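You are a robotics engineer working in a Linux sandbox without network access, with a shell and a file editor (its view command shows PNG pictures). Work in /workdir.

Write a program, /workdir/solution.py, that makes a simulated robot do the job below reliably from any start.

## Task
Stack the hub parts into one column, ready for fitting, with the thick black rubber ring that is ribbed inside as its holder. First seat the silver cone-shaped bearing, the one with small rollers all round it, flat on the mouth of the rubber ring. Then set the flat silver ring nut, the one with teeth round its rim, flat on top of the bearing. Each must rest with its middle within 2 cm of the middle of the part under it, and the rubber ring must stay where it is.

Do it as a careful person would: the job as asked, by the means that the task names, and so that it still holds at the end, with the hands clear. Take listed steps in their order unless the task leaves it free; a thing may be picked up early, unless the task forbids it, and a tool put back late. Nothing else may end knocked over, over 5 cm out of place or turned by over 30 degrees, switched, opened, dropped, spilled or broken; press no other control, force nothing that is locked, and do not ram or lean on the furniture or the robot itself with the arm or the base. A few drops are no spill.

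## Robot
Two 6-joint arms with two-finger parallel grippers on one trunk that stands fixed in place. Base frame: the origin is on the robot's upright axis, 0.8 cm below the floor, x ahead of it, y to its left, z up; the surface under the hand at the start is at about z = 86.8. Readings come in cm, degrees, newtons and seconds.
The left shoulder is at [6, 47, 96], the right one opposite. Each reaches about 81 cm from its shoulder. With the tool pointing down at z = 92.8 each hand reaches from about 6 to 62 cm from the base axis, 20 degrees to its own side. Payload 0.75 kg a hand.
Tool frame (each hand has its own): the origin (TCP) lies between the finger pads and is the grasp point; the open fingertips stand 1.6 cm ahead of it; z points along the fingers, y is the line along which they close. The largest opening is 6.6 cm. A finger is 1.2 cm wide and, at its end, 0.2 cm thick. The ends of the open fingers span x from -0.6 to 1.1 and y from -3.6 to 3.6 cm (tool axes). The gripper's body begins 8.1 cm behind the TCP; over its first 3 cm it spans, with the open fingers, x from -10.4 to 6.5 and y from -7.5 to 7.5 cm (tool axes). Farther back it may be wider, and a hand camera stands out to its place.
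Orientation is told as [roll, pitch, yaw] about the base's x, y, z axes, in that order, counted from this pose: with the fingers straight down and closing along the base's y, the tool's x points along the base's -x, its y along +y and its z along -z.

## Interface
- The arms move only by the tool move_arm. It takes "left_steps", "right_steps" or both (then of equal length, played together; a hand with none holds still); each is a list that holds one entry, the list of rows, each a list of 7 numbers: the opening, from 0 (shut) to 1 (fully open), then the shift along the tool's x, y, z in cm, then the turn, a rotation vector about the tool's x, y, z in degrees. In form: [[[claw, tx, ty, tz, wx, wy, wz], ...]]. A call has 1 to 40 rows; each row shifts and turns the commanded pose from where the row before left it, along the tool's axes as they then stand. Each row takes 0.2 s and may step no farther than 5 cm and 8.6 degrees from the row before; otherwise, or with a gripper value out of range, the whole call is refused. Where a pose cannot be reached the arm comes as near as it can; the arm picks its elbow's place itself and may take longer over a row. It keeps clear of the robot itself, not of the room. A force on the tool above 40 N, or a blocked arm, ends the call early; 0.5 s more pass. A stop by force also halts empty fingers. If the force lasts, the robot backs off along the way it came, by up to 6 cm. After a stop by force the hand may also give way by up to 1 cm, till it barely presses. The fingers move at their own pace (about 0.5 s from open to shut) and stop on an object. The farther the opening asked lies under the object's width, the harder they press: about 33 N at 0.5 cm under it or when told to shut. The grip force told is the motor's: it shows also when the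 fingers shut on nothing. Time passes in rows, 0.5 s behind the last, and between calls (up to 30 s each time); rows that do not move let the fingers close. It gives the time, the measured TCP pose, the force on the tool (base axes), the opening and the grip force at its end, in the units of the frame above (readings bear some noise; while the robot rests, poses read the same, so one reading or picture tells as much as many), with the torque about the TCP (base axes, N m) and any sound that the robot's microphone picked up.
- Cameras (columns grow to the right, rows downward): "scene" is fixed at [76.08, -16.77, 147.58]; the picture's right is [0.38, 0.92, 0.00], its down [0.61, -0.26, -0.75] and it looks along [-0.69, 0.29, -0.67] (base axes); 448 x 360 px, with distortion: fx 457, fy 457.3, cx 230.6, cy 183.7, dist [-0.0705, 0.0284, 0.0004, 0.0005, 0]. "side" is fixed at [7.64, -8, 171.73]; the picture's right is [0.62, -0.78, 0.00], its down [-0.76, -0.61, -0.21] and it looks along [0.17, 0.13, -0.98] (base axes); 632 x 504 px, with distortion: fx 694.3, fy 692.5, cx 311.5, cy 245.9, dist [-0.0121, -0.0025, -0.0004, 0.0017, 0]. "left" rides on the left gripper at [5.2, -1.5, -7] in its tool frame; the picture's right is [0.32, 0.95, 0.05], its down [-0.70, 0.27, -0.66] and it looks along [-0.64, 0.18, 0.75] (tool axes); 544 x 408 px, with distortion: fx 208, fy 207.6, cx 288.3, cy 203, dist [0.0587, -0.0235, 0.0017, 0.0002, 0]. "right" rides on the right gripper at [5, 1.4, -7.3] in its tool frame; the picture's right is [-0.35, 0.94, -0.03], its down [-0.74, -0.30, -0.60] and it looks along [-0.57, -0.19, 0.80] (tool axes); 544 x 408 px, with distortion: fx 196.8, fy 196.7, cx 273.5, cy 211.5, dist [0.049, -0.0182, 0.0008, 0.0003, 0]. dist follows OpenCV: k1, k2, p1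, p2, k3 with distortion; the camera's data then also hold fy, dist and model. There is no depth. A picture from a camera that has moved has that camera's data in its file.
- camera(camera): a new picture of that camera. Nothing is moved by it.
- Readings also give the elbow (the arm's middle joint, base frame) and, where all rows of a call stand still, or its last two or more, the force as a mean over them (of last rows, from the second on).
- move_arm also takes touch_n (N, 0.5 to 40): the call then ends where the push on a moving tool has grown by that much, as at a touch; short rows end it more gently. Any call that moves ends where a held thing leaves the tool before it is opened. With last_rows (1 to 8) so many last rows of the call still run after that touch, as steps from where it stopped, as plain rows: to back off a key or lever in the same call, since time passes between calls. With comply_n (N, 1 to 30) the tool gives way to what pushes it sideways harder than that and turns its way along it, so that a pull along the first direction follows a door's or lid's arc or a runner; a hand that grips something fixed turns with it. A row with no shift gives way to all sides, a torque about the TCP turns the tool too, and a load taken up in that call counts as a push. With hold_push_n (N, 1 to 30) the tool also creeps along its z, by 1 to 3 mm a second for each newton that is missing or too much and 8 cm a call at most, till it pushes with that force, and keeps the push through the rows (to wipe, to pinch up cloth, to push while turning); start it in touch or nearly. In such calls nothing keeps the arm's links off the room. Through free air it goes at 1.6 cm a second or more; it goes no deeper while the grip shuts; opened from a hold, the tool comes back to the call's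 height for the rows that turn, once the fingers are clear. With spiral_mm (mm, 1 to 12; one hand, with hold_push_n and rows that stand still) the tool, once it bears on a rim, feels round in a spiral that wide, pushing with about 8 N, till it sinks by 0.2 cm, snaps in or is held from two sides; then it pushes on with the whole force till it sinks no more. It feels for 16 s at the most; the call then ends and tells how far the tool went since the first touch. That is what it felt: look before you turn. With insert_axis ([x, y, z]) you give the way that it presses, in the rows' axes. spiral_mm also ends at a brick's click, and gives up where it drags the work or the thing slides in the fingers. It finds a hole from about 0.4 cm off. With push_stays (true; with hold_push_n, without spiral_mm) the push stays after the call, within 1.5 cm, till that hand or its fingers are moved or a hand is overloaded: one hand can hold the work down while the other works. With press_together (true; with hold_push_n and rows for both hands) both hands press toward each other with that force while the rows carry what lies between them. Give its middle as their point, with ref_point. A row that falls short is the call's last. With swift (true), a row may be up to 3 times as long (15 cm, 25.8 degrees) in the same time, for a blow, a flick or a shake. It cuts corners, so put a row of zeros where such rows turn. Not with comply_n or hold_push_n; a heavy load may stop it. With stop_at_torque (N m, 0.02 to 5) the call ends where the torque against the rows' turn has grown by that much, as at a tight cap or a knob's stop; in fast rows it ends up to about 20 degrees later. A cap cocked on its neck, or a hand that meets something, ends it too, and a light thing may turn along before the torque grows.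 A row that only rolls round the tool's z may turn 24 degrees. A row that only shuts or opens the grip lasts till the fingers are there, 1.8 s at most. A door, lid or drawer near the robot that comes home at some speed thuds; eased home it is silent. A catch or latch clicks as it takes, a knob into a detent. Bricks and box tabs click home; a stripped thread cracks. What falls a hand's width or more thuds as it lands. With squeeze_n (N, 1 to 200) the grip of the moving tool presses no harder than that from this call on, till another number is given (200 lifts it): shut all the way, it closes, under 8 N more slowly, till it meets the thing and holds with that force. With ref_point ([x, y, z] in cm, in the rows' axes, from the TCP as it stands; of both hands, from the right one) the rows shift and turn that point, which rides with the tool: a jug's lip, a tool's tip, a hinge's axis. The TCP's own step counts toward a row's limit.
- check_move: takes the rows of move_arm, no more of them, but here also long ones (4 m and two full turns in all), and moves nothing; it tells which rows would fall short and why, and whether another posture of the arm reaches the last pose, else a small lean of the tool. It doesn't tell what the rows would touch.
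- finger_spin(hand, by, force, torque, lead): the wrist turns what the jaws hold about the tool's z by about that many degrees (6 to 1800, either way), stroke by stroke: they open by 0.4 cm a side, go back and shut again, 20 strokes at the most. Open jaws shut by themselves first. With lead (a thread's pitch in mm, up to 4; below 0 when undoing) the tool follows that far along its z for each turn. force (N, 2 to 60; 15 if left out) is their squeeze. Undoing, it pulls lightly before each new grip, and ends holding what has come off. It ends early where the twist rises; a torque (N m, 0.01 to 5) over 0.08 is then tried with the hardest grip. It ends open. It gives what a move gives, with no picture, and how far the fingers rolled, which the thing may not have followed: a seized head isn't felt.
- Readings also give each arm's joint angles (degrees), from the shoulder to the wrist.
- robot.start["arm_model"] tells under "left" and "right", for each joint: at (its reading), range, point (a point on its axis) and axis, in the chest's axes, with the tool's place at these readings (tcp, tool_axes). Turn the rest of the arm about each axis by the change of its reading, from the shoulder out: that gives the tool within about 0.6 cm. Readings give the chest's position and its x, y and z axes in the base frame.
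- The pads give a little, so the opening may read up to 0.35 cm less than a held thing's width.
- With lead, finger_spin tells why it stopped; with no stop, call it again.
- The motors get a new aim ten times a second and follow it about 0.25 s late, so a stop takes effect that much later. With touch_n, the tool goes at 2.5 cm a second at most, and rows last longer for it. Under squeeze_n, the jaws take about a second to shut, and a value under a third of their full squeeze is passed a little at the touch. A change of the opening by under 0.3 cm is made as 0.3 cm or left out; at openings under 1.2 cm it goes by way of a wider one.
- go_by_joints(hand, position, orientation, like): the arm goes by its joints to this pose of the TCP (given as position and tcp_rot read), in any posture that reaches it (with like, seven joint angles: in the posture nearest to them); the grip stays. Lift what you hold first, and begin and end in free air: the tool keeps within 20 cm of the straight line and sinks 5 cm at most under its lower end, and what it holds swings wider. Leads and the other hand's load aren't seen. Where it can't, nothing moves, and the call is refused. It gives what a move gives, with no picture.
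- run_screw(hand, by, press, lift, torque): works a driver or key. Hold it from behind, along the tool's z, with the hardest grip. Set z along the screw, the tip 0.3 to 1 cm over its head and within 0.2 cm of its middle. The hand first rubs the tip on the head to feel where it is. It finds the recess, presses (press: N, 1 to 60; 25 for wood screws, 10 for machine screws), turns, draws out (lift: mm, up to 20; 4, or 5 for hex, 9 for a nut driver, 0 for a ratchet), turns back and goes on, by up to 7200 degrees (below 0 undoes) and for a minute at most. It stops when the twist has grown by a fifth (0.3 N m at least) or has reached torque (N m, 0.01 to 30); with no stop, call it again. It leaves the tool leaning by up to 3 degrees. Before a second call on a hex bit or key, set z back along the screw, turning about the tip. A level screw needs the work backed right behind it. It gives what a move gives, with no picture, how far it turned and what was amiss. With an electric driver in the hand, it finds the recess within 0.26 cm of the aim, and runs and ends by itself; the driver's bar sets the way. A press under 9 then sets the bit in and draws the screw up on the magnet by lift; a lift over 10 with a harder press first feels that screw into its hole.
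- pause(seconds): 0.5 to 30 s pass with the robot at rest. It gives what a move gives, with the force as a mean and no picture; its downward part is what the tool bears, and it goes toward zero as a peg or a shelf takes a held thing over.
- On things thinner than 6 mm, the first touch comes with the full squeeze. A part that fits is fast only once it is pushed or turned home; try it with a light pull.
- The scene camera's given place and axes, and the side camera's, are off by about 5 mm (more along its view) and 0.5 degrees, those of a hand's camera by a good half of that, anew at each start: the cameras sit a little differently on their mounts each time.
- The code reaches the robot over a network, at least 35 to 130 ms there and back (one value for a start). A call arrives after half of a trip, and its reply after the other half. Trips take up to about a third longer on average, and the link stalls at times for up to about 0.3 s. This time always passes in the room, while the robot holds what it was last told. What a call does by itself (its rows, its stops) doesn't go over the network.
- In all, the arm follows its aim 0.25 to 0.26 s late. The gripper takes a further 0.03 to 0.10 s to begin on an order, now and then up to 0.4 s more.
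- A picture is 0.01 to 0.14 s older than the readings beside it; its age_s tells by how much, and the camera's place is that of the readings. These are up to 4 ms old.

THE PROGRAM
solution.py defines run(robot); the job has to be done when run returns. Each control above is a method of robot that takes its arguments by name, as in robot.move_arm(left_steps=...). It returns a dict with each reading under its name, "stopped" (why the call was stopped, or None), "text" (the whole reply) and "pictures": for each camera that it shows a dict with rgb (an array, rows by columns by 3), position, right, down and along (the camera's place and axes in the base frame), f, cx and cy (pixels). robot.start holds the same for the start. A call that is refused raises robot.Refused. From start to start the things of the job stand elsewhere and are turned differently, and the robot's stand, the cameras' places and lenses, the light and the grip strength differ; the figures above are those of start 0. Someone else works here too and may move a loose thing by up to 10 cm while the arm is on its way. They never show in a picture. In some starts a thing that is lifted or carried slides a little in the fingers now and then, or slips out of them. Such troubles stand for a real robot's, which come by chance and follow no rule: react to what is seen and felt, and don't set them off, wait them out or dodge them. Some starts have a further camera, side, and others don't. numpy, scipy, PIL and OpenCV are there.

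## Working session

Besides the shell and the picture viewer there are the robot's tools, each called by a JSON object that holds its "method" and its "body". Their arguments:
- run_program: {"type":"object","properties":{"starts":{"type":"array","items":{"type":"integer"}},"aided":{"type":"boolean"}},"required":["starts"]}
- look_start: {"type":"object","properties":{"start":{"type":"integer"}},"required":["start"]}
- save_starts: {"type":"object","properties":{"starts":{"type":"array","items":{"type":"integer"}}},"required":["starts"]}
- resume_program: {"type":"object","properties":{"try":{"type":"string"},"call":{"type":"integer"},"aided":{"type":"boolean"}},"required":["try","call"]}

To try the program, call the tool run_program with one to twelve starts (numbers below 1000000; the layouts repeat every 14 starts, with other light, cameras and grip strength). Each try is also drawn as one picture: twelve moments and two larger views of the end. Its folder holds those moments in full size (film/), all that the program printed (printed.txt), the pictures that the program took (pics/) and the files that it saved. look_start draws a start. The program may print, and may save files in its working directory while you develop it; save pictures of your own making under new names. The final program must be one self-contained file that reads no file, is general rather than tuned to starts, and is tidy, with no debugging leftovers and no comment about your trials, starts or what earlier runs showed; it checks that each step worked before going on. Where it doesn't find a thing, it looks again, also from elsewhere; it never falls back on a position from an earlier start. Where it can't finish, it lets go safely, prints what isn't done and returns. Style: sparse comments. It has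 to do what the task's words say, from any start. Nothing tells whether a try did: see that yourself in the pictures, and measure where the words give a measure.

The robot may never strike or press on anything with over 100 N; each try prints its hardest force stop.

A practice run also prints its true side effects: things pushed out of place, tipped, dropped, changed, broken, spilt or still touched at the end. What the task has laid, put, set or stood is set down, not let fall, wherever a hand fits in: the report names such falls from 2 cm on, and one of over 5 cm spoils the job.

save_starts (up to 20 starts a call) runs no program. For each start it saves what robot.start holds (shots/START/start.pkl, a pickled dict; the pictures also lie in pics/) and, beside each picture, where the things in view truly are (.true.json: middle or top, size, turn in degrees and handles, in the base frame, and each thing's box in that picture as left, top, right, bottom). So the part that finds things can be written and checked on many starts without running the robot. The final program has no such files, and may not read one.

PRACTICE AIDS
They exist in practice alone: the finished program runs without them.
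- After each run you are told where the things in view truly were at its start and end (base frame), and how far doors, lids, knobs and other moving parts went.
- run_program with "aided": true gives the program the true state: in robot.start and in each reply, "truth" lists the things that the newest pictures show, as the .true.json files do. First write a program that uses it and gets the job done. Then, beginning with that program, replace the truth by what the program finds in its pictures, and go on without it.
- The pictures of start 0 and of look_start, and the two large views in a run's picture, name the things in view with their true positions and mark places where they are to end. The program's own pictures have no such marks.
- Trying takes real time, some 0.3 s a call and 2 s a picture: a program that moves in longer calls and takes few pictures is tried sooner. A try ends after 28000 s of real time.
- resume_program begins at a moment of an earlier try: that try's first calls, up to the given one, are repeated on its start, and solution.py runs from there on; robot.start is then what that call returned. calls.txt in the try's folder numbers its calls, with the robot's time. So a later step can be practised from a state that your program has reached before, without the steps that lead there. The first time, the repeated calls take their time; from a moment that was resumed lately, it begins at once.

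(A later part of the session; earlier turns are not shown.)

```bash
cd /workdir && wc -l src/*.py && cat src/b_arm.py
```

```text
  430 src/a_vision.py
  275 src/b_arm.py
  427 src/c_job.py
   86 src/z_debug.py
 1218 total
class Setback(Exception):
    """A step did not work out; the job is taken up again from what is then seen."""


class Arm:
    """One arm, driven so that the play of its joints and the true tilt of its hand are made up for."""

    # How far each joint's command leads it when it turns down and up; refined as the arm moves.
    PLAY = np.array([[-0.2, 0.2], [-1.7, 0.4], [-0.9, 0.15], [-0.2, 0.2], [-0.3, 0.3], [-0.25, 0.25]])
    LEAST_TURN = np.array([0.1, 0.3, 0.15, 0.2, 0.2, 0.3])
    WIDEST = 6.6
    FIRM, LIGHT = 20, 4
    MOST_LEAN = 41

    def __init__(self, robot, name):
        self.robot, self.name = robot, name
        start = robot.start
        model = start["arm_model"][name]
        chest, chest_axes = np.array(start["chest position"]), np.array(start["chest axes"])
        self.moving = [i for i, (low, high) in enumerate(model["range"]) if high > low]
        self.zero, self.limits = np.array(model["at"])[self.moving], np.array(model["range"])[self.moving].T
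        self.pivots = np.array(model["point"])[self.moving] @ chest_axes + chest
        self.hinges = unit(np.array(model["axis"])[self.moving] @ chest_axes)
        self.zero_tcp = np.array(model["tcp"]) @ chest_axes + chest
        self.zero_axes = turn(turn_vector((np.array(model["tool_axes"]) @ chest_axes).T))
        self.shoulder, elbow, wrist = self.pivots[[1, 2, 4]]
        self.length = np.linalg.norm(elbow - self.shoulder) + np.linalg.norm(wrist - elbow)
        self.hand_length = np.linalg.norm(self.zero_tcp - wrist)
        self.play, self.heading = self.PLAY.copy(), np.zeros(6)
        self.skew, self.eye_error, self.eye_match = np.zeros(3), np.zeros(3), 0.6
        self.claw, self.squeeze, self.parked = 1.0, self.FIRM, False
        self.held, self.held_width = None, 0.0
        self.read(start)
        self.command = self.forward(self.joints + 0.5 * self.play.mean(1))[:2]

    def read(self, reply):
        self.position = np.array(reply[self.name + "_position"], float)
        told = Rotation.from_euler("xyz", reply[self.name + "_tcp_rot"], degrees=True)
        self.told_axes = told.as_matrix() @ HALF_TURN
        self.opening = reply[self.name + "_opening"]
        self.push = reply[self.name + "_wrist_force"][2]
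        self.joints = np.array(reply[self.name + "_joint angles"], float)[self.moving]
        finer = self.inverse(self.position, self.told_axes, self.joints)
        if finer is not None:
            self.joints = finer

    def forward(self, joints):
        rotation, shift, hinges, pivots = np.eye(3), np.zeros(3), [], []
        for hinge, pivot, step in zip(self.hinges, self.pivots, turn(self.hinges * (joints - self.zero)[:, None])):
            hinges.append(rotation @ hinge)
            pivots.append(rotation @ pivot + shift)
            rotation, shift = rotation @ step, shift + rotation @ (pivot - step @ pivot)
        position = rotation @ self.zero_tcp + shift
        jacobian = np.hstack([np.radians(np.cross(hinges, position - pivots)), hinges]).T
        return position, rotation @ self.zero_axes, jacobian

    def inverse(self, position, axes, near):
        """Give the joint angles for a pose, or None if there are none close to the given ones."""
        joints = near
        for _ in range(30):
            at, at_axes, jacobian = self.forward(joints)
            miss = np.r_[position - at, turn_vector(axes @ at_axes.T)]
            if abs(miss).max() < 1e-3:
                return joints if abs(joints - near).max() < 30 else None
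            step = np.linalg.solve(jacobian.T @ jacobian + 1e-5 * np.eye(6), jacobian.T @ miss)
            joints = joints + step / max(1.0, abs(step).max() / 10)
        return None

    def bearing_to(self, point):
        way = point - self.shoulder
        return np.degrees(np.arctan2(way[1], way[0]))

    def tilt_error(self, position):
        return turn(turn(self.bearing_to(position) * UP) @ self.skew)

    @property
    def axes(self):
        return self.tilt_error(self.position) @ self.told_axes

    @property
    def tips(self):
        return self.position + self.grip_offset(self.axes)

    @property
    def twisted(self):
        return abs(self.joints[[3, 5]]).max() > 135 or self.joints[4] < 5

    @property
    def load(self):
        return self.held.moved(self.position, self.axes)

    @load.setter
    def load(self, part):
        self.held = part.moved(-self.position @ self.axes, self.axes.T)

    @staticmethod
    def grip_offset(axes):
        """Give the way from the TCP to where the middle of a part belongs, level with the fingers' lowest corner."""
        offset = axes @ [0.5 - np.clip(0.8 * axes[2, 0], -0.35, 0.35), 0, TIP_Z]
        offset[2] = (FINGER_EDGES[1] @ axes[2]).min()
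        return offset

    def attitude(self, point, lean, swivel=0.0):
        return turn((self.bearing_to(point) + swivel) * UP) @ turn([0, -lean, 0]) @ HALF_TURN

    def wrist_way(self, point, axes):
        return point - self.grip_offset(axes) - self.hand_length * axes[:, 2] - self.shoulder

    def lean_for(self, point, swivel=0.0):
        """Give the least outward lean that keeps the elbow well bent; a straight arm reads friction as force."""
        for lean in range(self.MOST_LEAN + 1):
            stretch = np.linalg.norm(self.wrist_way(point + 2.5 * UP, self.attitude(point, lean, swivel)))
            if stretch < self.length * np.interp(lean, [10, 30], [0.915, 0.937]):
                return lean
        return 90

    def within_reach(self, point, axes):
        way = self.wrist_way(point, axes)
        excess = np.linalg.norm(way[:2]) - np.sqrt(max((0.96 * self.length) ** 2 - way[2] ** 2, 0))
        return point - unit(way * FLAT) * max(excess, 0)

    def level_by(self, part):
        """Refine the hand's tilt from a part that lies flat; give the part as it is then seen."""
        if part.tilt > 9 or part.score < 0.72:
            return part
        before = self.tilt_error(self.position)
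        mend = turn(0.8 * turn_vector(turn_onto(part.upward, UP)))
        self.skew = turn(-self.bearing_to(self.position) * UP) @ turn_vector(mend @ before)
        return part.moved(self.position - mend @ self.position, mend)

    def look(self):
        view = View(self.robot.camera(camera=self.name)["pictures"][self.name])
        view.eye, view.axes = (view.eye - self.position) @ self.told_axes, self.told_axes.T @ view.axes
        if self.eye_match < 0.95 and self.opening > self.WIDEST - 0.1:
            error, match = camera_error(view, self.opening)
            note('eye', self.name, error, round(match, 2))  # DBG
            if match > self.eye_match:
                self.eye_error, self.eye_match = error, match
        view.eye = view.eye + self.eye_error
        for edges in finger_edges(self.opening):
            corners = view.project(edges.reshape(-1, 3))
            corners[[0, -1]] += 600 * unit(corners[[0, -1]] - corners[[1, -2]])
            wedge = [np.round(corners).astype(np.int32)]
            cv2.fillPoly(view.clear, wedge, 0)
            cv2.polylines(view.clear, wedge, True, 0, 7)
        view.eye, view.axes = self.position + self.axes @ view.eye, self.axes @ view.axes
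        return view

    def send(self, poses):
        rows = []
        for position, axes in poses:
            at, at_axes = self.command
            spin = turn_vector(at_axes.T @ axes)
            count = int(max(np.linalg.norm(position - at) / 4.8, np.linalg.norm(spin) / 8.3)) + 1
            for k in range(count):
                shift = (position - at) @ (at_axes @ turn(spin * k / count))
                rows.append([float(x) for x in (self.claw, *shift / count, *spin / count)])
            self.command = position, axes
        self.parked = False
        for first in range(0, len(rows), 40):
            try:
                reply = self.robot.move_arm(**{self.name + "_steps": [rows[first:first + 40]]}, squeeze_n=self.squeeze)
                self.read(reply)
                trouble = reply["stopped"]
            except self.robot.Refused as refusal:
                trouble = f"a move was refused: {refusal}"
            if trouble:
                self.command, self.heading = (self.position, self.told_axes), np.zeros(6)
            if self.held and self.opening < self.held_width - 1.5:
                trouble, self.held = f"the {self.held.shape.name} left the fingers", None
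            if trouble:
                raise Setback(trouble)

    def lead(self):
        return self.play.mean(1) + self.heading * np.diff(self.play)[:, 0] / 2

    def go(self, tips, axes, pace=2.0, free=True):
        """Take the fingertips straight to a point; in free air, learn the joints' play from where they end."""
        start, spin = self.position, turn_vector(axes @ self.axes.T)
        shift = self.within_reach(tips, axes) - self.grip_offset(axes) - start
        count = int(max(np.linalg.norm(shift) / pace, np.linalg.norm(spin) / 6)) + 1
        before = goal = rest = self.joints
        poses = []
        for share in np.arange(1, count + 1) / count:
            position = start + share * shift
            pose = position, self.tilt_error(position).T @ turn(share * spin) @ self.axes
            joints = self.inverse(*pose, goal)
            if joints is None:
                free = False
                poses.append(pose)
                continue
            goal = np.clip(joints, *self.limits)
            if free:
                self.heading = np.where(abs(goal - rest) > self.LEAST_TURN, np.sign(goal - rest), self.heading)
            rest = np.where((goal - rest) * self.heading > 0, goal, rest)
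            poses.append(self.forward(goal + self.lead())[:2])
        self.send(poses + poses[-1:])
        if np.linalg.norm(self.position - start - shift) > 3:
            raise Setback(f"the {self.name} arm fell short")
        if free:
            far = abs(goal - before) > 6
            own_side = self.heading[:, None] == [-1, 1]
            self.play += 0.7 * ((goal - self.joints) * (rest == goal))[:, None] * np.maximum(own_side, 0.7 * far[:, None])
        note(' go', self.name[0], self.tips, 'err', (self.position - start - shift) @ turn(self.bearing_to(start) * UP), 'dq', goal - self.joints, ''.join('-0+'[int(h) + 1] for h in self.heading), self.push, self.opening)  # DBG

    def grip(self, width, squeeze=FIRM):
        self.claw, self.squeeze = width / self.WIDEST, squeeze
        self.send([self.command] * 3)

    def touch_down(self, tips, axes, depth):
        """Sink in small steps till the hand bears on something, at most the depth past the point; tell if it does."""
        height, free_push = self.tips[2], self.push
        lag = least_lag = 0.0
        while lag < 1.7:
            before, height = self.tips[2], height - 0.16
            if before < tips[2] - depth:
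                return False
            self.go(np.r_[tips[:2], height], axes, free=False)
            lag = self.tips[2] - height
            least_lag = min(least_lag, lag)
            if before - self.tips[2] > 0.125:
                least_lag, free_push = max(least_lag, lag - 0.1), self.push
            elif lag - least_lag > (0.2 if self.push > free_push + 2.5 else 0.42):
                # Sticking joints stall the hand too, so above the point only a clear push counts.
                if self.tips[2] < tips[2] + 0.1 or self.push > max(free_push, 5) + 8:
                    break
        return True

    def ease(self):
        self.heading = np.zeros(6)
        self.send([self.forward(self.joints + self.lead())[:2]])

    def rise(self, height):
        if self.tips[2] < height - 0.3:
            self.go(np.r_[self.tips[:2], height], self.axes, pace=1.2)

    def unwind(self, point):
        """Go by the joints to above the point, with the hand pointing down and the wrist untwisted."""
        try:
            self.read(self.robot.go_by_joints(
                hand=self.name, position=point.tolist(), orientation=[0, 0, float(self.bearing_to(point))],
                like=[float(self.joints[0]), 0, 0, 90, 0, 90, 0]))
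        except self.robot.Refused as refusal:
            raise Setback(f"a move was refused: {refusal}") from refusal
        self.command, self.heading = (self.position, self.told_axes), np.zeros(6)

    def least_lean(self, goal):
        return min(self.lean_for(goal), self.MOST_LEAN) - 2

    def most_lean(self, goal):
        """Give the greatest lean that leaves the wrist bent; a straight wrist spins."""
        return np.interp(apart(goal, self.shoulder), [42, 54], [35, self.MOST_LEAN])

    def lean_to_raise(self, way):
        """Give the lean at which that direction, turning with the hand, points up."""
        return np.degrees(np.arctan2(*-way @ self.axes[:, [0, 2]]))

    def level_lean(self, goal):
        """Give the lean that brings the held part to the goal as flat as the arm's reach allows."""
        return np.clip(self.lean_to_raise(self.load.upward), self.least_lean(goal), self.most_lean(goal))

    def aim(self, goal, axes):
        """Give where the fingertips are once the held part touches down with its foot over the goal."""
        part = self.held.moved(-self.grip_offset(axes), axes)
        droop = part.shape.radius * np.linalg.norm(part.upward[:2]) - part.foot[2]
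        return goal - part.foot * FLAT + max(droop, 0) * UP

    def let_go(self):
        self.held = None
        self.ease()
        self.grip(min(self.opening + 1.6, self.WIDEST))
        self.rise(self.tips[2] + 2.5)
        self.grip(self.WIDEST)
```

```bash
cd /workdir && cat src/c_job.py
```

```text
class Job:
    """Holds what is known so far: the bench's level, the newest pictures and the stack as it was last seen."""

    ORDER = (RING, BEARING, NUT)
    ROUGH_LEVEL = 86.3
    EASY_LEAN = 24
    TURNING_LEAN = 35
    # How a part can rest against the ring's wall, and the nut against the bearing: tilt, distance, height.
    ON_WALL = ((55, 4.7, 2.2), (70, 4.3, 2.25), (102, 4.2, 2.1), (124, 4.9, 1.8))
    ON_BEARING = ((33, 2.0, 1.7),)
    SURE = 0.58
    PRESS = 0.3
    MOST_STEPS = 18

    def __init__(self, robot):
        pictures = robot.start["pictures"]
        self.robot = robot
        self.arms = [Arm(robot, "left"), Arm(robot, "right")]
        self.cameras = [name for name in pictures if name not in ("left", "right")]
        self.views = [View(pictures[name]) for name in self.cameras]
        self.level = self.ROUGH_LEVEL
        self.stack, self.taken, self.in_doubt = [], set(), False
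        self.setbacks = self.detours = self.vain_searches = 0

    def nearest_arm(self, point):
        return min(self.arms, key=lambda arm: (arm.lean_for(point), arm.parked, apart(point, arm.shoulder)))

    def park(self, arm):
        if not arm.parked:
            point = np.array([arm.shoulder[0] + 27, 0.78 * arm.shoulder[1], self.level + 19])
            if arm.twisted:
                arm.rise(self.level + 14)
                arm.unwind(point)
            arm.rise(self.level + 9)
            arm.go(point, arm.attitude(point, 0), pace=3.5)
            arm.parked = True

    def travel(self, arm, point, axes):
        for other in self.arms:
            if other is not arm:
                self.park(other)
        arm.rise(min(point[2], self.level + 9))
        arm.go(point, axes, pace=3.5)

    def hover(self, arm, point, lean=0, swivel=0, height=8.0):
        axes = arm.attitude(point, max(lean, min(arm.lean_for(point, swivel), 35)), swivel)
        self.travel(arm, point + height * (UP + 0.4 * axes[:, 0] * FLAT), axes)
        return arm.look()

    def photograph(self):
        self.views = [View(self.robot.camera(camera=name)["pictures"][name]) for name in self.cameras]
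        return self.views

    def outlooks(self):
        """Give ever new pictures: as things stand, with the hands aside, then from over the bench."""
        yield self.photograph() if self.stack or self.setbacks else self.views
        for arm in self.arms:
            self.park(arm)
        yield self.photograph()
        for ahead, aside in ((34, 12), (46, 24), (26, 26)):
            for arm in self.arms:
                point = np.array([ahead, aside * np.sign(arm.shoulder[1]), self.level + 14])
                self.travel(arm, point, arm.attitude(point, 10))
                yield [arm.look()]

    def leads(self, views, shape):
        """Give the places within reach where the pictures suggest such a part, best first."""
        sightings = []
        for view in views:
            for flipped in {False, shape is not RING}:
                for part in scan(view, shape, self.level, flipped):
                    ray = part.middle[None], (view.eye - part.middle)[None]
                    if part.score > self.SURE and not any(other.blocks(*ray, 1.3)[0] for other in self.stack):
                        sightings.append(part)

        def support(part):
            return part.score + sum(other.score ** 6 for other in sightings if apart(part.foot, other.foot) < 3.5)

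        sightings = sorted(sightings, key=support, reverse=True)
        note('leads', shape.name, *[(p.foot[:2].round(1).tolist(), round(float(p.score), 2)) for p in sightings])  # DBG
        return [part.foot for part in sightings if self.nearest_arm(part.foot).lean_for(part.foot) <= Arm.MOST_LEAN]

    def recognise(self, view, shape, spot):
        """Give the part that lies near the spot, if a close picture shows that it is of this kind."""
        if shape is RING:
            ring = locate(view, Part.lying(RING, spot), 3.6, rise=1.2)
            note('  rec', ring, contrast(view, ring, np.zeros((1, 3))))  # DBG
            return ring if ring.score > self.SURE and contrast(view, ring, np.zeros((1, 3)))[0] > 0.45 else None
        parts = [locate(view, Part.lying(kind, spot, flipped), 3.6, self.stack)
                 for kind in (BEARING, NUT) for flipped in (False, True)]
        for part in parts: note('  rec', part.flipped, part, round(marks(view, part), 3))  # DBG
        part = max(parts, key=lambda part: part.score + marks(view, part))
        plain = part.score > self.SURE and part.score + marks(view, part) > 0.68
        lying = abs(part.foot[2] - self.level) < 1.6 and part.tilt < 14 and apart(part.foot, self.stack[0].foot) > 4.2
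        return part if plain and part.shape is shape and lying else None

    def find(self, shape):
        """Go over the likely places till a hand's camera shows the part on the bench."""
        tried = []
        for views in self.outlooks():
            for spot in self.leads(views, shape):
                if all(apart(spot, old) > 3 for old in tried):
                    tried.append(spot)
                    arm = self.nearest_arm(spot)
                    part = self.recognise(self.hover(arm, spot), shape, spot)
                    if part:
                        return Part.lying(shape, arm.level_by(part).foot, part.flipped)
        self.vain_searches += 1
        raise Setback(f"the {shape.name} is nowhere to be seen")

    def clearance(self, point, axes):
        """Give the room between the stack and the open hand with its fingertips at the point."""
        hand = [[x, side * (3.5 + 0.42 * back), TIP_Z - back] for side in (1, -1)
                for back in np.arange(6.0) for x in (1.0 + 0.2 * back, -0.35 * back)]
        hand += [[x, y, z] for x, z in ((7.0, -5.5), (-10.4, -8.1)) for y in (-3.0, 0.0, 3.0)]
        hand = np.array(hand) @ axes.T + point - Arm.grip_offset(axes)
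        return min((np.maximum(apart(hand, part.middle) - part.shape.radius, hand[:, 2] - part.top[2]).min()
                    for part in self.stack), default=np.inf)

    def approach(self, arm, part, lean):
        """Choose how the hand takes the part, with at least that lean; give the cost, the lean and the swivel."""
        liked = (0, 0, 0, 30, -30, 60, -60)[self.setbacks % 7]
        options = []
        for swivel in range(-120, 121, 10):
            needed = max(lean, arm.lean_for(part.grasp, swivel))
            axes = arm.attitude(part.grasp, needed, swivel)
            cramped = max(0.0, 1.0 - self.clearance(part.grasp, axes))
            askew = np.linalg.norm(part.upward[:2]) * angle_between(axes[:, 0] * FLAT, part.upward * FLAT)
            options.append((needed + 40 * cramped + 3 * askew + 0.2 * abs(swivel - liked), needed, swivel))
        return min(options)

    def follow(self, arm, part):
        found = locate(arm.look(), part, 1.6, self.stack)
        note('follow', found)  # DBG
        if found.score < self.SURE:
            raise Setback(f"the {part.shape.name} is no longer where it was")
        return arm.level_by(found)

    def pick(self, arm, part, lean):
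        """Grip the part by its rim and lift it off."""
        _, lean, swivel = self.approach(arm, part, lean)
        note('PICK', arm.name, part, lean, swivel)  # DBG
        if lean > arm.MOST_LEAN:
            raise Setback(f"the {part.shape.name} is out of reach")
        axes = arm.attitude(part.grasp, lean, swivel)
        if apart(arm.tips, part.grasp) > 8 or angle_between(arm.axes[:, 0], axes[:, 0]) > 15:
            part = locate(self.hover(arm, part.grasp, lean, swivel), part, 3.0, self.stack)
        on_bench = part.foot[2] < self.level + 1.7 and part.tilt < 20
        heights = (5.0, 3.0, 1.6)
        for _ in range(3):
            for height in heights:
                arm.go(part.grasp + height * UP, axes)
                part = self.follow(arm, part)
            arm.go(part.grasp + 0.7 * UP, axes)
            arm.touch_down(part.grasp, axes, 0.4 if on_bench else -0.05)
            part = self.follow(arm, part)
            along, across, _ = abs(((part.grasp - arm.tips) * FLAT) @ axes)
            note('touched', ((part.grasp - arm.tips) * FLAT) @ axes, round(arm.tips[2] - part.grasp[2], 2), 'skew', arm.skew)  # DBG
            if arm.tips[2] > part.grasp[2] + 0.4:
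                raise Setback(f"the fingers do not get down beside the {part.shape.name}")
            if along < 0.22 and across < 0.5:
                break
            heights = (2.2, 1.4)
        if on_bench:
            arm.go(np.r_[part.grasp[:2], min(arm.tips[2], part.grasp[2]) - self.PRESS], axes, free=False)
        arm.grip(0.0)
        note('gripped', round(arm.tips[2] - part.grasp[2], 2), arm.push, arm.opening)  # DBG
        arm.ease()
        if abs(arm.opening - 2 * part.shape.radius) > 0.7:
            raise Setback(f"the fingers missed the {part.shape.name}")
        off_middle = (part.middle - arm.position) @ arm.axes[:, 1]
        arm.load, arm.held_width = part.moved(-off_middle * arm.axes[:, 1]), arm.opening
        arm.rise(arm.tips[2] + 1.5)

    def see_load(self, arm, view):
        """See how the part now sits between the fingers; tell whether it shows there."""
        seen = locate(view, arm.load, 1.0, self.stack, rise=0.0)
        note('in hand', seen, 'tool', (seen.foot - arm.position) @ arm.axes, np.degrees(seen.upward @ arm.axes)[:2], round(arm.opening - arm.held_width, 2))  # DBG
        if seen.score > 0.5:
            arm.load = seen
        return seen.score > 0.5

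    def holds_firmly(self, arm):
        """Tell whether the part is still held as it was gripped; after several new grips, make do with any."""
        before = arm.load.upward
        steady = self.see_load(arm, arm.look()) and angle_between(arm.load.upward, before) < 8
        return steady and arm.opening > arm.held_width - 0.15 or self.detours > 3

    def see_ring(self, view, others=(), level=None):
        """Shift the stack to where the picture shows the ring."""
        ring = self.stack[0]
        seen = locate(view, ring, 2.6, [*others, *self.stack[1:]], rise=0.8)
        note('ring', seen, level and round(level - seen.foot[2], 2))  # DBG
        if seen.score < 0.45:
            self.stack = []
            raise Setback("the rubber ring is no longer where it was")
        if level is not None:
            seen = fit(view, seen.at_level(level, view.eye), [*others, *self.stack[1:]], rise=0.01)
        self.stack = [part.moved(seen.face - ring.face) for part in self.stack]

    def carry(self, arm, goal, lean, swivel=0.0):
        """Carry the part to above the goal, no higher than what it passes calls for."""
        path = np.linspace(arm.tips, goal, 40)
        tops = [part.top[2] for part in self.stack if apart(path, part.middle).min() < 7.5]
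        axes = arm.attitude(goal, lean, swivel)
        above = np.r_[goal[:2], max([self.level + 2.0, *tops]) + 1.5]
        above[2] = max(arm.aim(above, axes)[2], arm.aim(above, arm.axes)[2])
        arm.rise(above[2])
        arm.go(above, axes)

    def stack_up(self, arm):
        """Set the held part on the stack; let go only once it rests there and is seen to be in the middle."""
        top, name = self.stack[-1].top, arm.held.shape.name
        lean = arm.level_lean(top)
        note('SET', top, lean)  # DBG
        if apart(arm.tips, top) > 10:
            self.carry(arm, top + 8.5 * unit((arm.tips - top) * FLAT), lean)
            if not self.holds_firmly(arm):
                raise Setback(f"the {name} has come loose in the fingers")
        self.carry(arm, top, lean)
        resting = False
        for _ in range(10):
            view = arm.look()
            self.see_load(arm, view)
            above = arm.tips[2] - arm.aim(top, arm.axes)[2]
            self.see_ring(view, [arm.load], self.stack[0].foot[2] + above if resting else None)
            top = self.stack[-1].top
            lean = max(lean, arm.least_lean(top))
            axes = arm.attitude(top, lean)
            tips = arm.aim(top, axes)
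            tips = tips + getattr(self, 'wrong', {}).get(arm.held.shape, 0)  # DBG
            miss = apart(arm.tips, tips)
            note('set at' if resting else 'over', arm.tips - tips, round(above, 2))  # DBG
            if resting and miss < 0.45:
                return arm.let_go()
            if resting:
                arm.rise(tips[2] + 1.0)
            if resting or miss > 0.5:
                arm.go(tips + 1.2 * UP, axes)
                resting = False
            else:
                arm.go(tips + 0.6 * UP, axes)
                resting = arm.touch_down(tips, axes, 0.8)
                if not resting:
                    raise Setback(f"nothing bears the {name}")
        raise Setback(f"the {name} does not get to the middle of the stack")

    def bareness(self, spots, reach):
        return np.max([bare_share(view, spots, range(1, reach + 1)) for view in self.views], axis=0)

    def free_spot(self, arm, lean, swivel=0.0, roll=0.0, run_up=0.0):
        """Choose a bare place of the bench that suits the hand's attitude and from which a part is easy to take."""
        spots = grid(np.arange(24, 54, 2.0), np.arange(-36, 37, 2.0), [self.level]).reshape(-1, 3)
        bare = self.bareness(spots, 7)
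        stacker = self.nearest_arm(self.stack[-1].top) if self.stack else arm

        def cost(spot):
            axes = arm.attitude(spot, lean, swivel) @ turn(roll * UP)
            lane = spot + np.outer([1, 0, -1.3], run_up * unit(axes[:, 2] * FLAT))
            cramped = max(0.0, 3.0 - min(self.clearance(point, axes) for point in lane[:2]))
            cramped += sum(max(0.0, 11.0 - apart(lane, part.middle).min()) for part in self.stack)
            cramped += (1 - self.bareness(lane, 5)) @ [20, 20, 3]
            stretch = max(arm.lean_for(lane[0], swivel) - max(lean, 0), 0)
            return 30 * cramped + 10 * stretch + min(stacker.lean_for(spot), 45) + 0.3 * apart(spot, arm.tips)

        return min(spots[bare > bare.max() - 0.01], key=cost)

    def lay_over(self, arm, righting):
        """Draw the held part's lower edge along the bench in a light grip, so that it swings onto its wide face."""
        side, run_up = -np.sign(arm.shoulder[1]), 9.0
        lean, swivel, roll = min(abs(righting), 48), 45 * side, 178 * side * (righting < 0)
        spot = self.free_spot(arm, lean, swivel, roll, run_up)
        axes, eased = (arm.attitude(spot, angle, swivel) @ turn(roll * UP) for angle in (lean, min(lean, 42)))
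        touching, back = arm.aim(spot, axes), run_up * unit(axes[:, 2] * FLAT)
        note('LAYOVER', spot, lean, roll)  # DBG
        arm.rise(self.level + 4.0)
        self.carry(arm, spot + back, min(lean, 35), swivel)
        arm.go(touching + back + 3.0 * UP, axes)
        arm.go(touching + back + 1.0 * UP, axes)
        self.robot.camera(camera='scene'); note('  before', arm.load, arm.joints)  # DBG
        arm.grip(0.0, arm.LIGHT)
        arm.go(touching + back / 2 - 0.3 * UP, axes, pace=0.4, free=False)
        arm.go(np.r_[touching[:2], max(touching[2] - 2.0, self.level - 0.8)], eased, pace=0.4, free=False)
        self.robot.camera(camera='scene'); note('  dragged', arm.load, arm.tips[2] - self.level, arm.push)  # DBG

    def put_aside(self, arm):
        """Set the held part on the bench, the right way up if this grip allows it."""
        self.detours += 1
        righting = arm.lean_to_raise(arm.load.axes[:, 2])
        if abs(righting) < 153 and not -20 < righting < 55:
            self.lay_over(arm, righting)
        else:
            spot = self.free_spot(arm, arm.level_lean(arm.shoulder))
            lean = arm.level_lean(spot)
            note('ASIDE', spot, lean)  # DBG
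            axes = arm.attitude(spot, lean)
            self.carry(arm, spot, lean)
            arm.go(arm.aim(spot, axes) + 1.2 * UP, axes, pace=0.5)
            arm.touch_down(arm.aim(spot, axes), axes, 2.5)
        arm.let_go()
        self.robot.camera(camera='scene'); note('  LAID', _T[BEARING]['tilt'], _T[NUT]['tilt'])  # DBG

    def bring(self, part):
        """Take the part to the stack, or first to a place and lie on the bench from which that goes better."""
        top = self.stack[-1].top
        leans = {arm: self.TURNING_LEAN if part.flipped else max(arm.lean_for(top) - 7, 0) for arm in self.arms}
        to_use = {arm: self.approach(arm, part, leans[arm])[0] + 2 * arm.parked for arm in self.arms}
        to_lift = {arm: self.approach(arm, part, 0)[0] for arm in self.arms}
        easy = self.TURNING_LEAN + 6 if part.flipped else self.EASY_LEAN + 5 * self.detours
        direct = part.tilt < 10 and min(to_use.values()) <= max(easy, min(to_lift.values()) + 4)
        arm = min(self.arms, key=(to_use if direct else to_lift).get)
        self.pick(arm, part, leans[arm] if direct else 0)
        self.taken.add(part.shape)
        if direct and not part.flipped and self.holds_firmly(arm):
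            self.stack_up(arm)
            self.in_doubt = True
        else:
            self.put_aside(arm)

    def seated(self, view, shape, below):
        """Give the part of this kind that the picture shows flat on top of the given ones, if there is one."""
        if shape not in self.taken:
            return None
        top = below[-1].top
        part = locate(view, Part.lying(shape, top), below[-1].shape.radius, below)
        note('  seat', part, part.foot - top, round(marks(view, part), 2))  # DBG
        plain = part.score > 0.5 and (shape is NUT or marks(view, part) > 0.1)
        if plain and abs(part.foot[2] - top[2]) < 0.5 and part.tilt < 10:
            return Part.lying(shape, part.at_level(top[2], view.eye).foot)
        return None

    def read_stack(self, view):
        """Give the parts that lie flat on one another, from the ring up."""
        self.see_ring(view)
        ring = self.stack[0]
        bearing = self.seated(view, BEARING, [ring])
        if bearing:
            return [ring, bearing]
        below = self.stack if len(self.stack) > 1 else [ring, Part.lying(BEARING, ring.top)]
        nut = self.seated(view, NUT, below)
        return [*below, nut] if nut else [ring]

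    def stray(self, view, seen):
        """Give the part that is due if the picture shows it off the ring's middle or leaning on the stack."""
        ring, due = seen[0], self.ORDER[len(self.stack)]
        if len(seen) == 2 and apart(seen[1].foot, ring.top) > 1.3:
            return seen[1]
        if len(seen) > len(self.stack) or due not in self.taken:
            return None
        leaning = locate_leaning(view, due, ring.foot, self.ON_WALL, self.stack)
        if not leaning and due is NUT and (len(seen) == 1 or self.vain_searches):
            return locate_leaning(view, NUT, self.stack[1].foot, self.ON_BEARING, self.stack, edgewise=False)
        return leaning

    def review(self):
        """See from close by which parts sit well on the ring; give one that rests on it and has to be set anew."""
        arms = sorted(self.arms, key=lambda arm: (arm.lean_for(self.stack[0].top) > 30, arm.parked))
        arm, readings = arms[self.vain_searches % 2], []
        for height, swivel in ((5.0, 0), (7.0, 45), (7.0, -45)):
            view = self.hover(arm, self.stack[0].top, swivel=swivel, height=height)
            readings.append(self.read_stack(view))
            stray = self.stray(view, readings[-1])
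            seen = readings[-1]; note('INSPECT', len(seen), seen[-1], seen[-1].foot - seen[-2].top if len(seen) > 1 else '', 'STRAY' if stray else '', stray or '')  # DBG
            if stray or len(readings[-1]) > len(self.stack):
                break
        self.stack = self.stack[:self.ORDER.index(stray.shape)] if stray else max(readings, key=len)
        self.in_doubt = False
        return stray

    def step(self):
        self.free_hands()
        if not self.stack:
            self.stack = [self.find(RING)]
            self.level = self.stack[0].foot[2]
        stray = self.review() if self.in_doubt else None
        if len(self.stack) < len(self.ORDER):
            self.bring(stray or self.find(self.ORDER[len(self.stack)]))

    def free_hands(self):
        for arm in self.arms:
            if arm.held:
                if arm.twisted:
                    self.park(arm)
                self.photograph()
                self.put_aside(arm)
            if arm.opening < 0.4:
                arm.rise(arm.tips[2] + 3)
                arm.grip(arm.WIDEST)
            if arm.claw < 1:
                arm.let_go()
            if arm.twisted:
                self.park(arm)

    def withdraw(self):
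        """Set down whatever is still held and take both hands clear."""
        for _ in range(3):
            try:
                self.free_hands()
                for arm in self.arms:
                    self.park(arm)
                return
            except Setback as setback:
                print("Setback:", setback)
        print("Not done: the hands could not be taken clear.")

    def work(self):
        for _ in range(self.MOST_STEPS):
            try:
                self.step()
            except Setback as setback:
                print("Setback:", setback)
                note('SETBACK', setback)  # DBG
                self.setbacks += 1
                self.in_doubt = True
            if len(self.stack) == len(self.ORDER):
                break
        self.withdraw()
        self.photograph()  # DBG
        note('END', len(self.stack), *[(np.subtract(_T[a]['centre'], _T[b]['centre']).round(1).tolist(), _T[a]['tilt']) for a, b in ((BEARING, RING), (NUT, BEARING)) if a in _T])  # DBG
        for shape in self.ORDER[max(len(self.stack), 1):]:
            print(f"Not done: the {shape.name} is not seen on the stack.")
        if len(self.stack) == len(self.ORDER):
            print("Done: the bearing sits on the rubber ring, and the ring nut on the bearing.")


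def run(robot):
    Job(robot).work()
```

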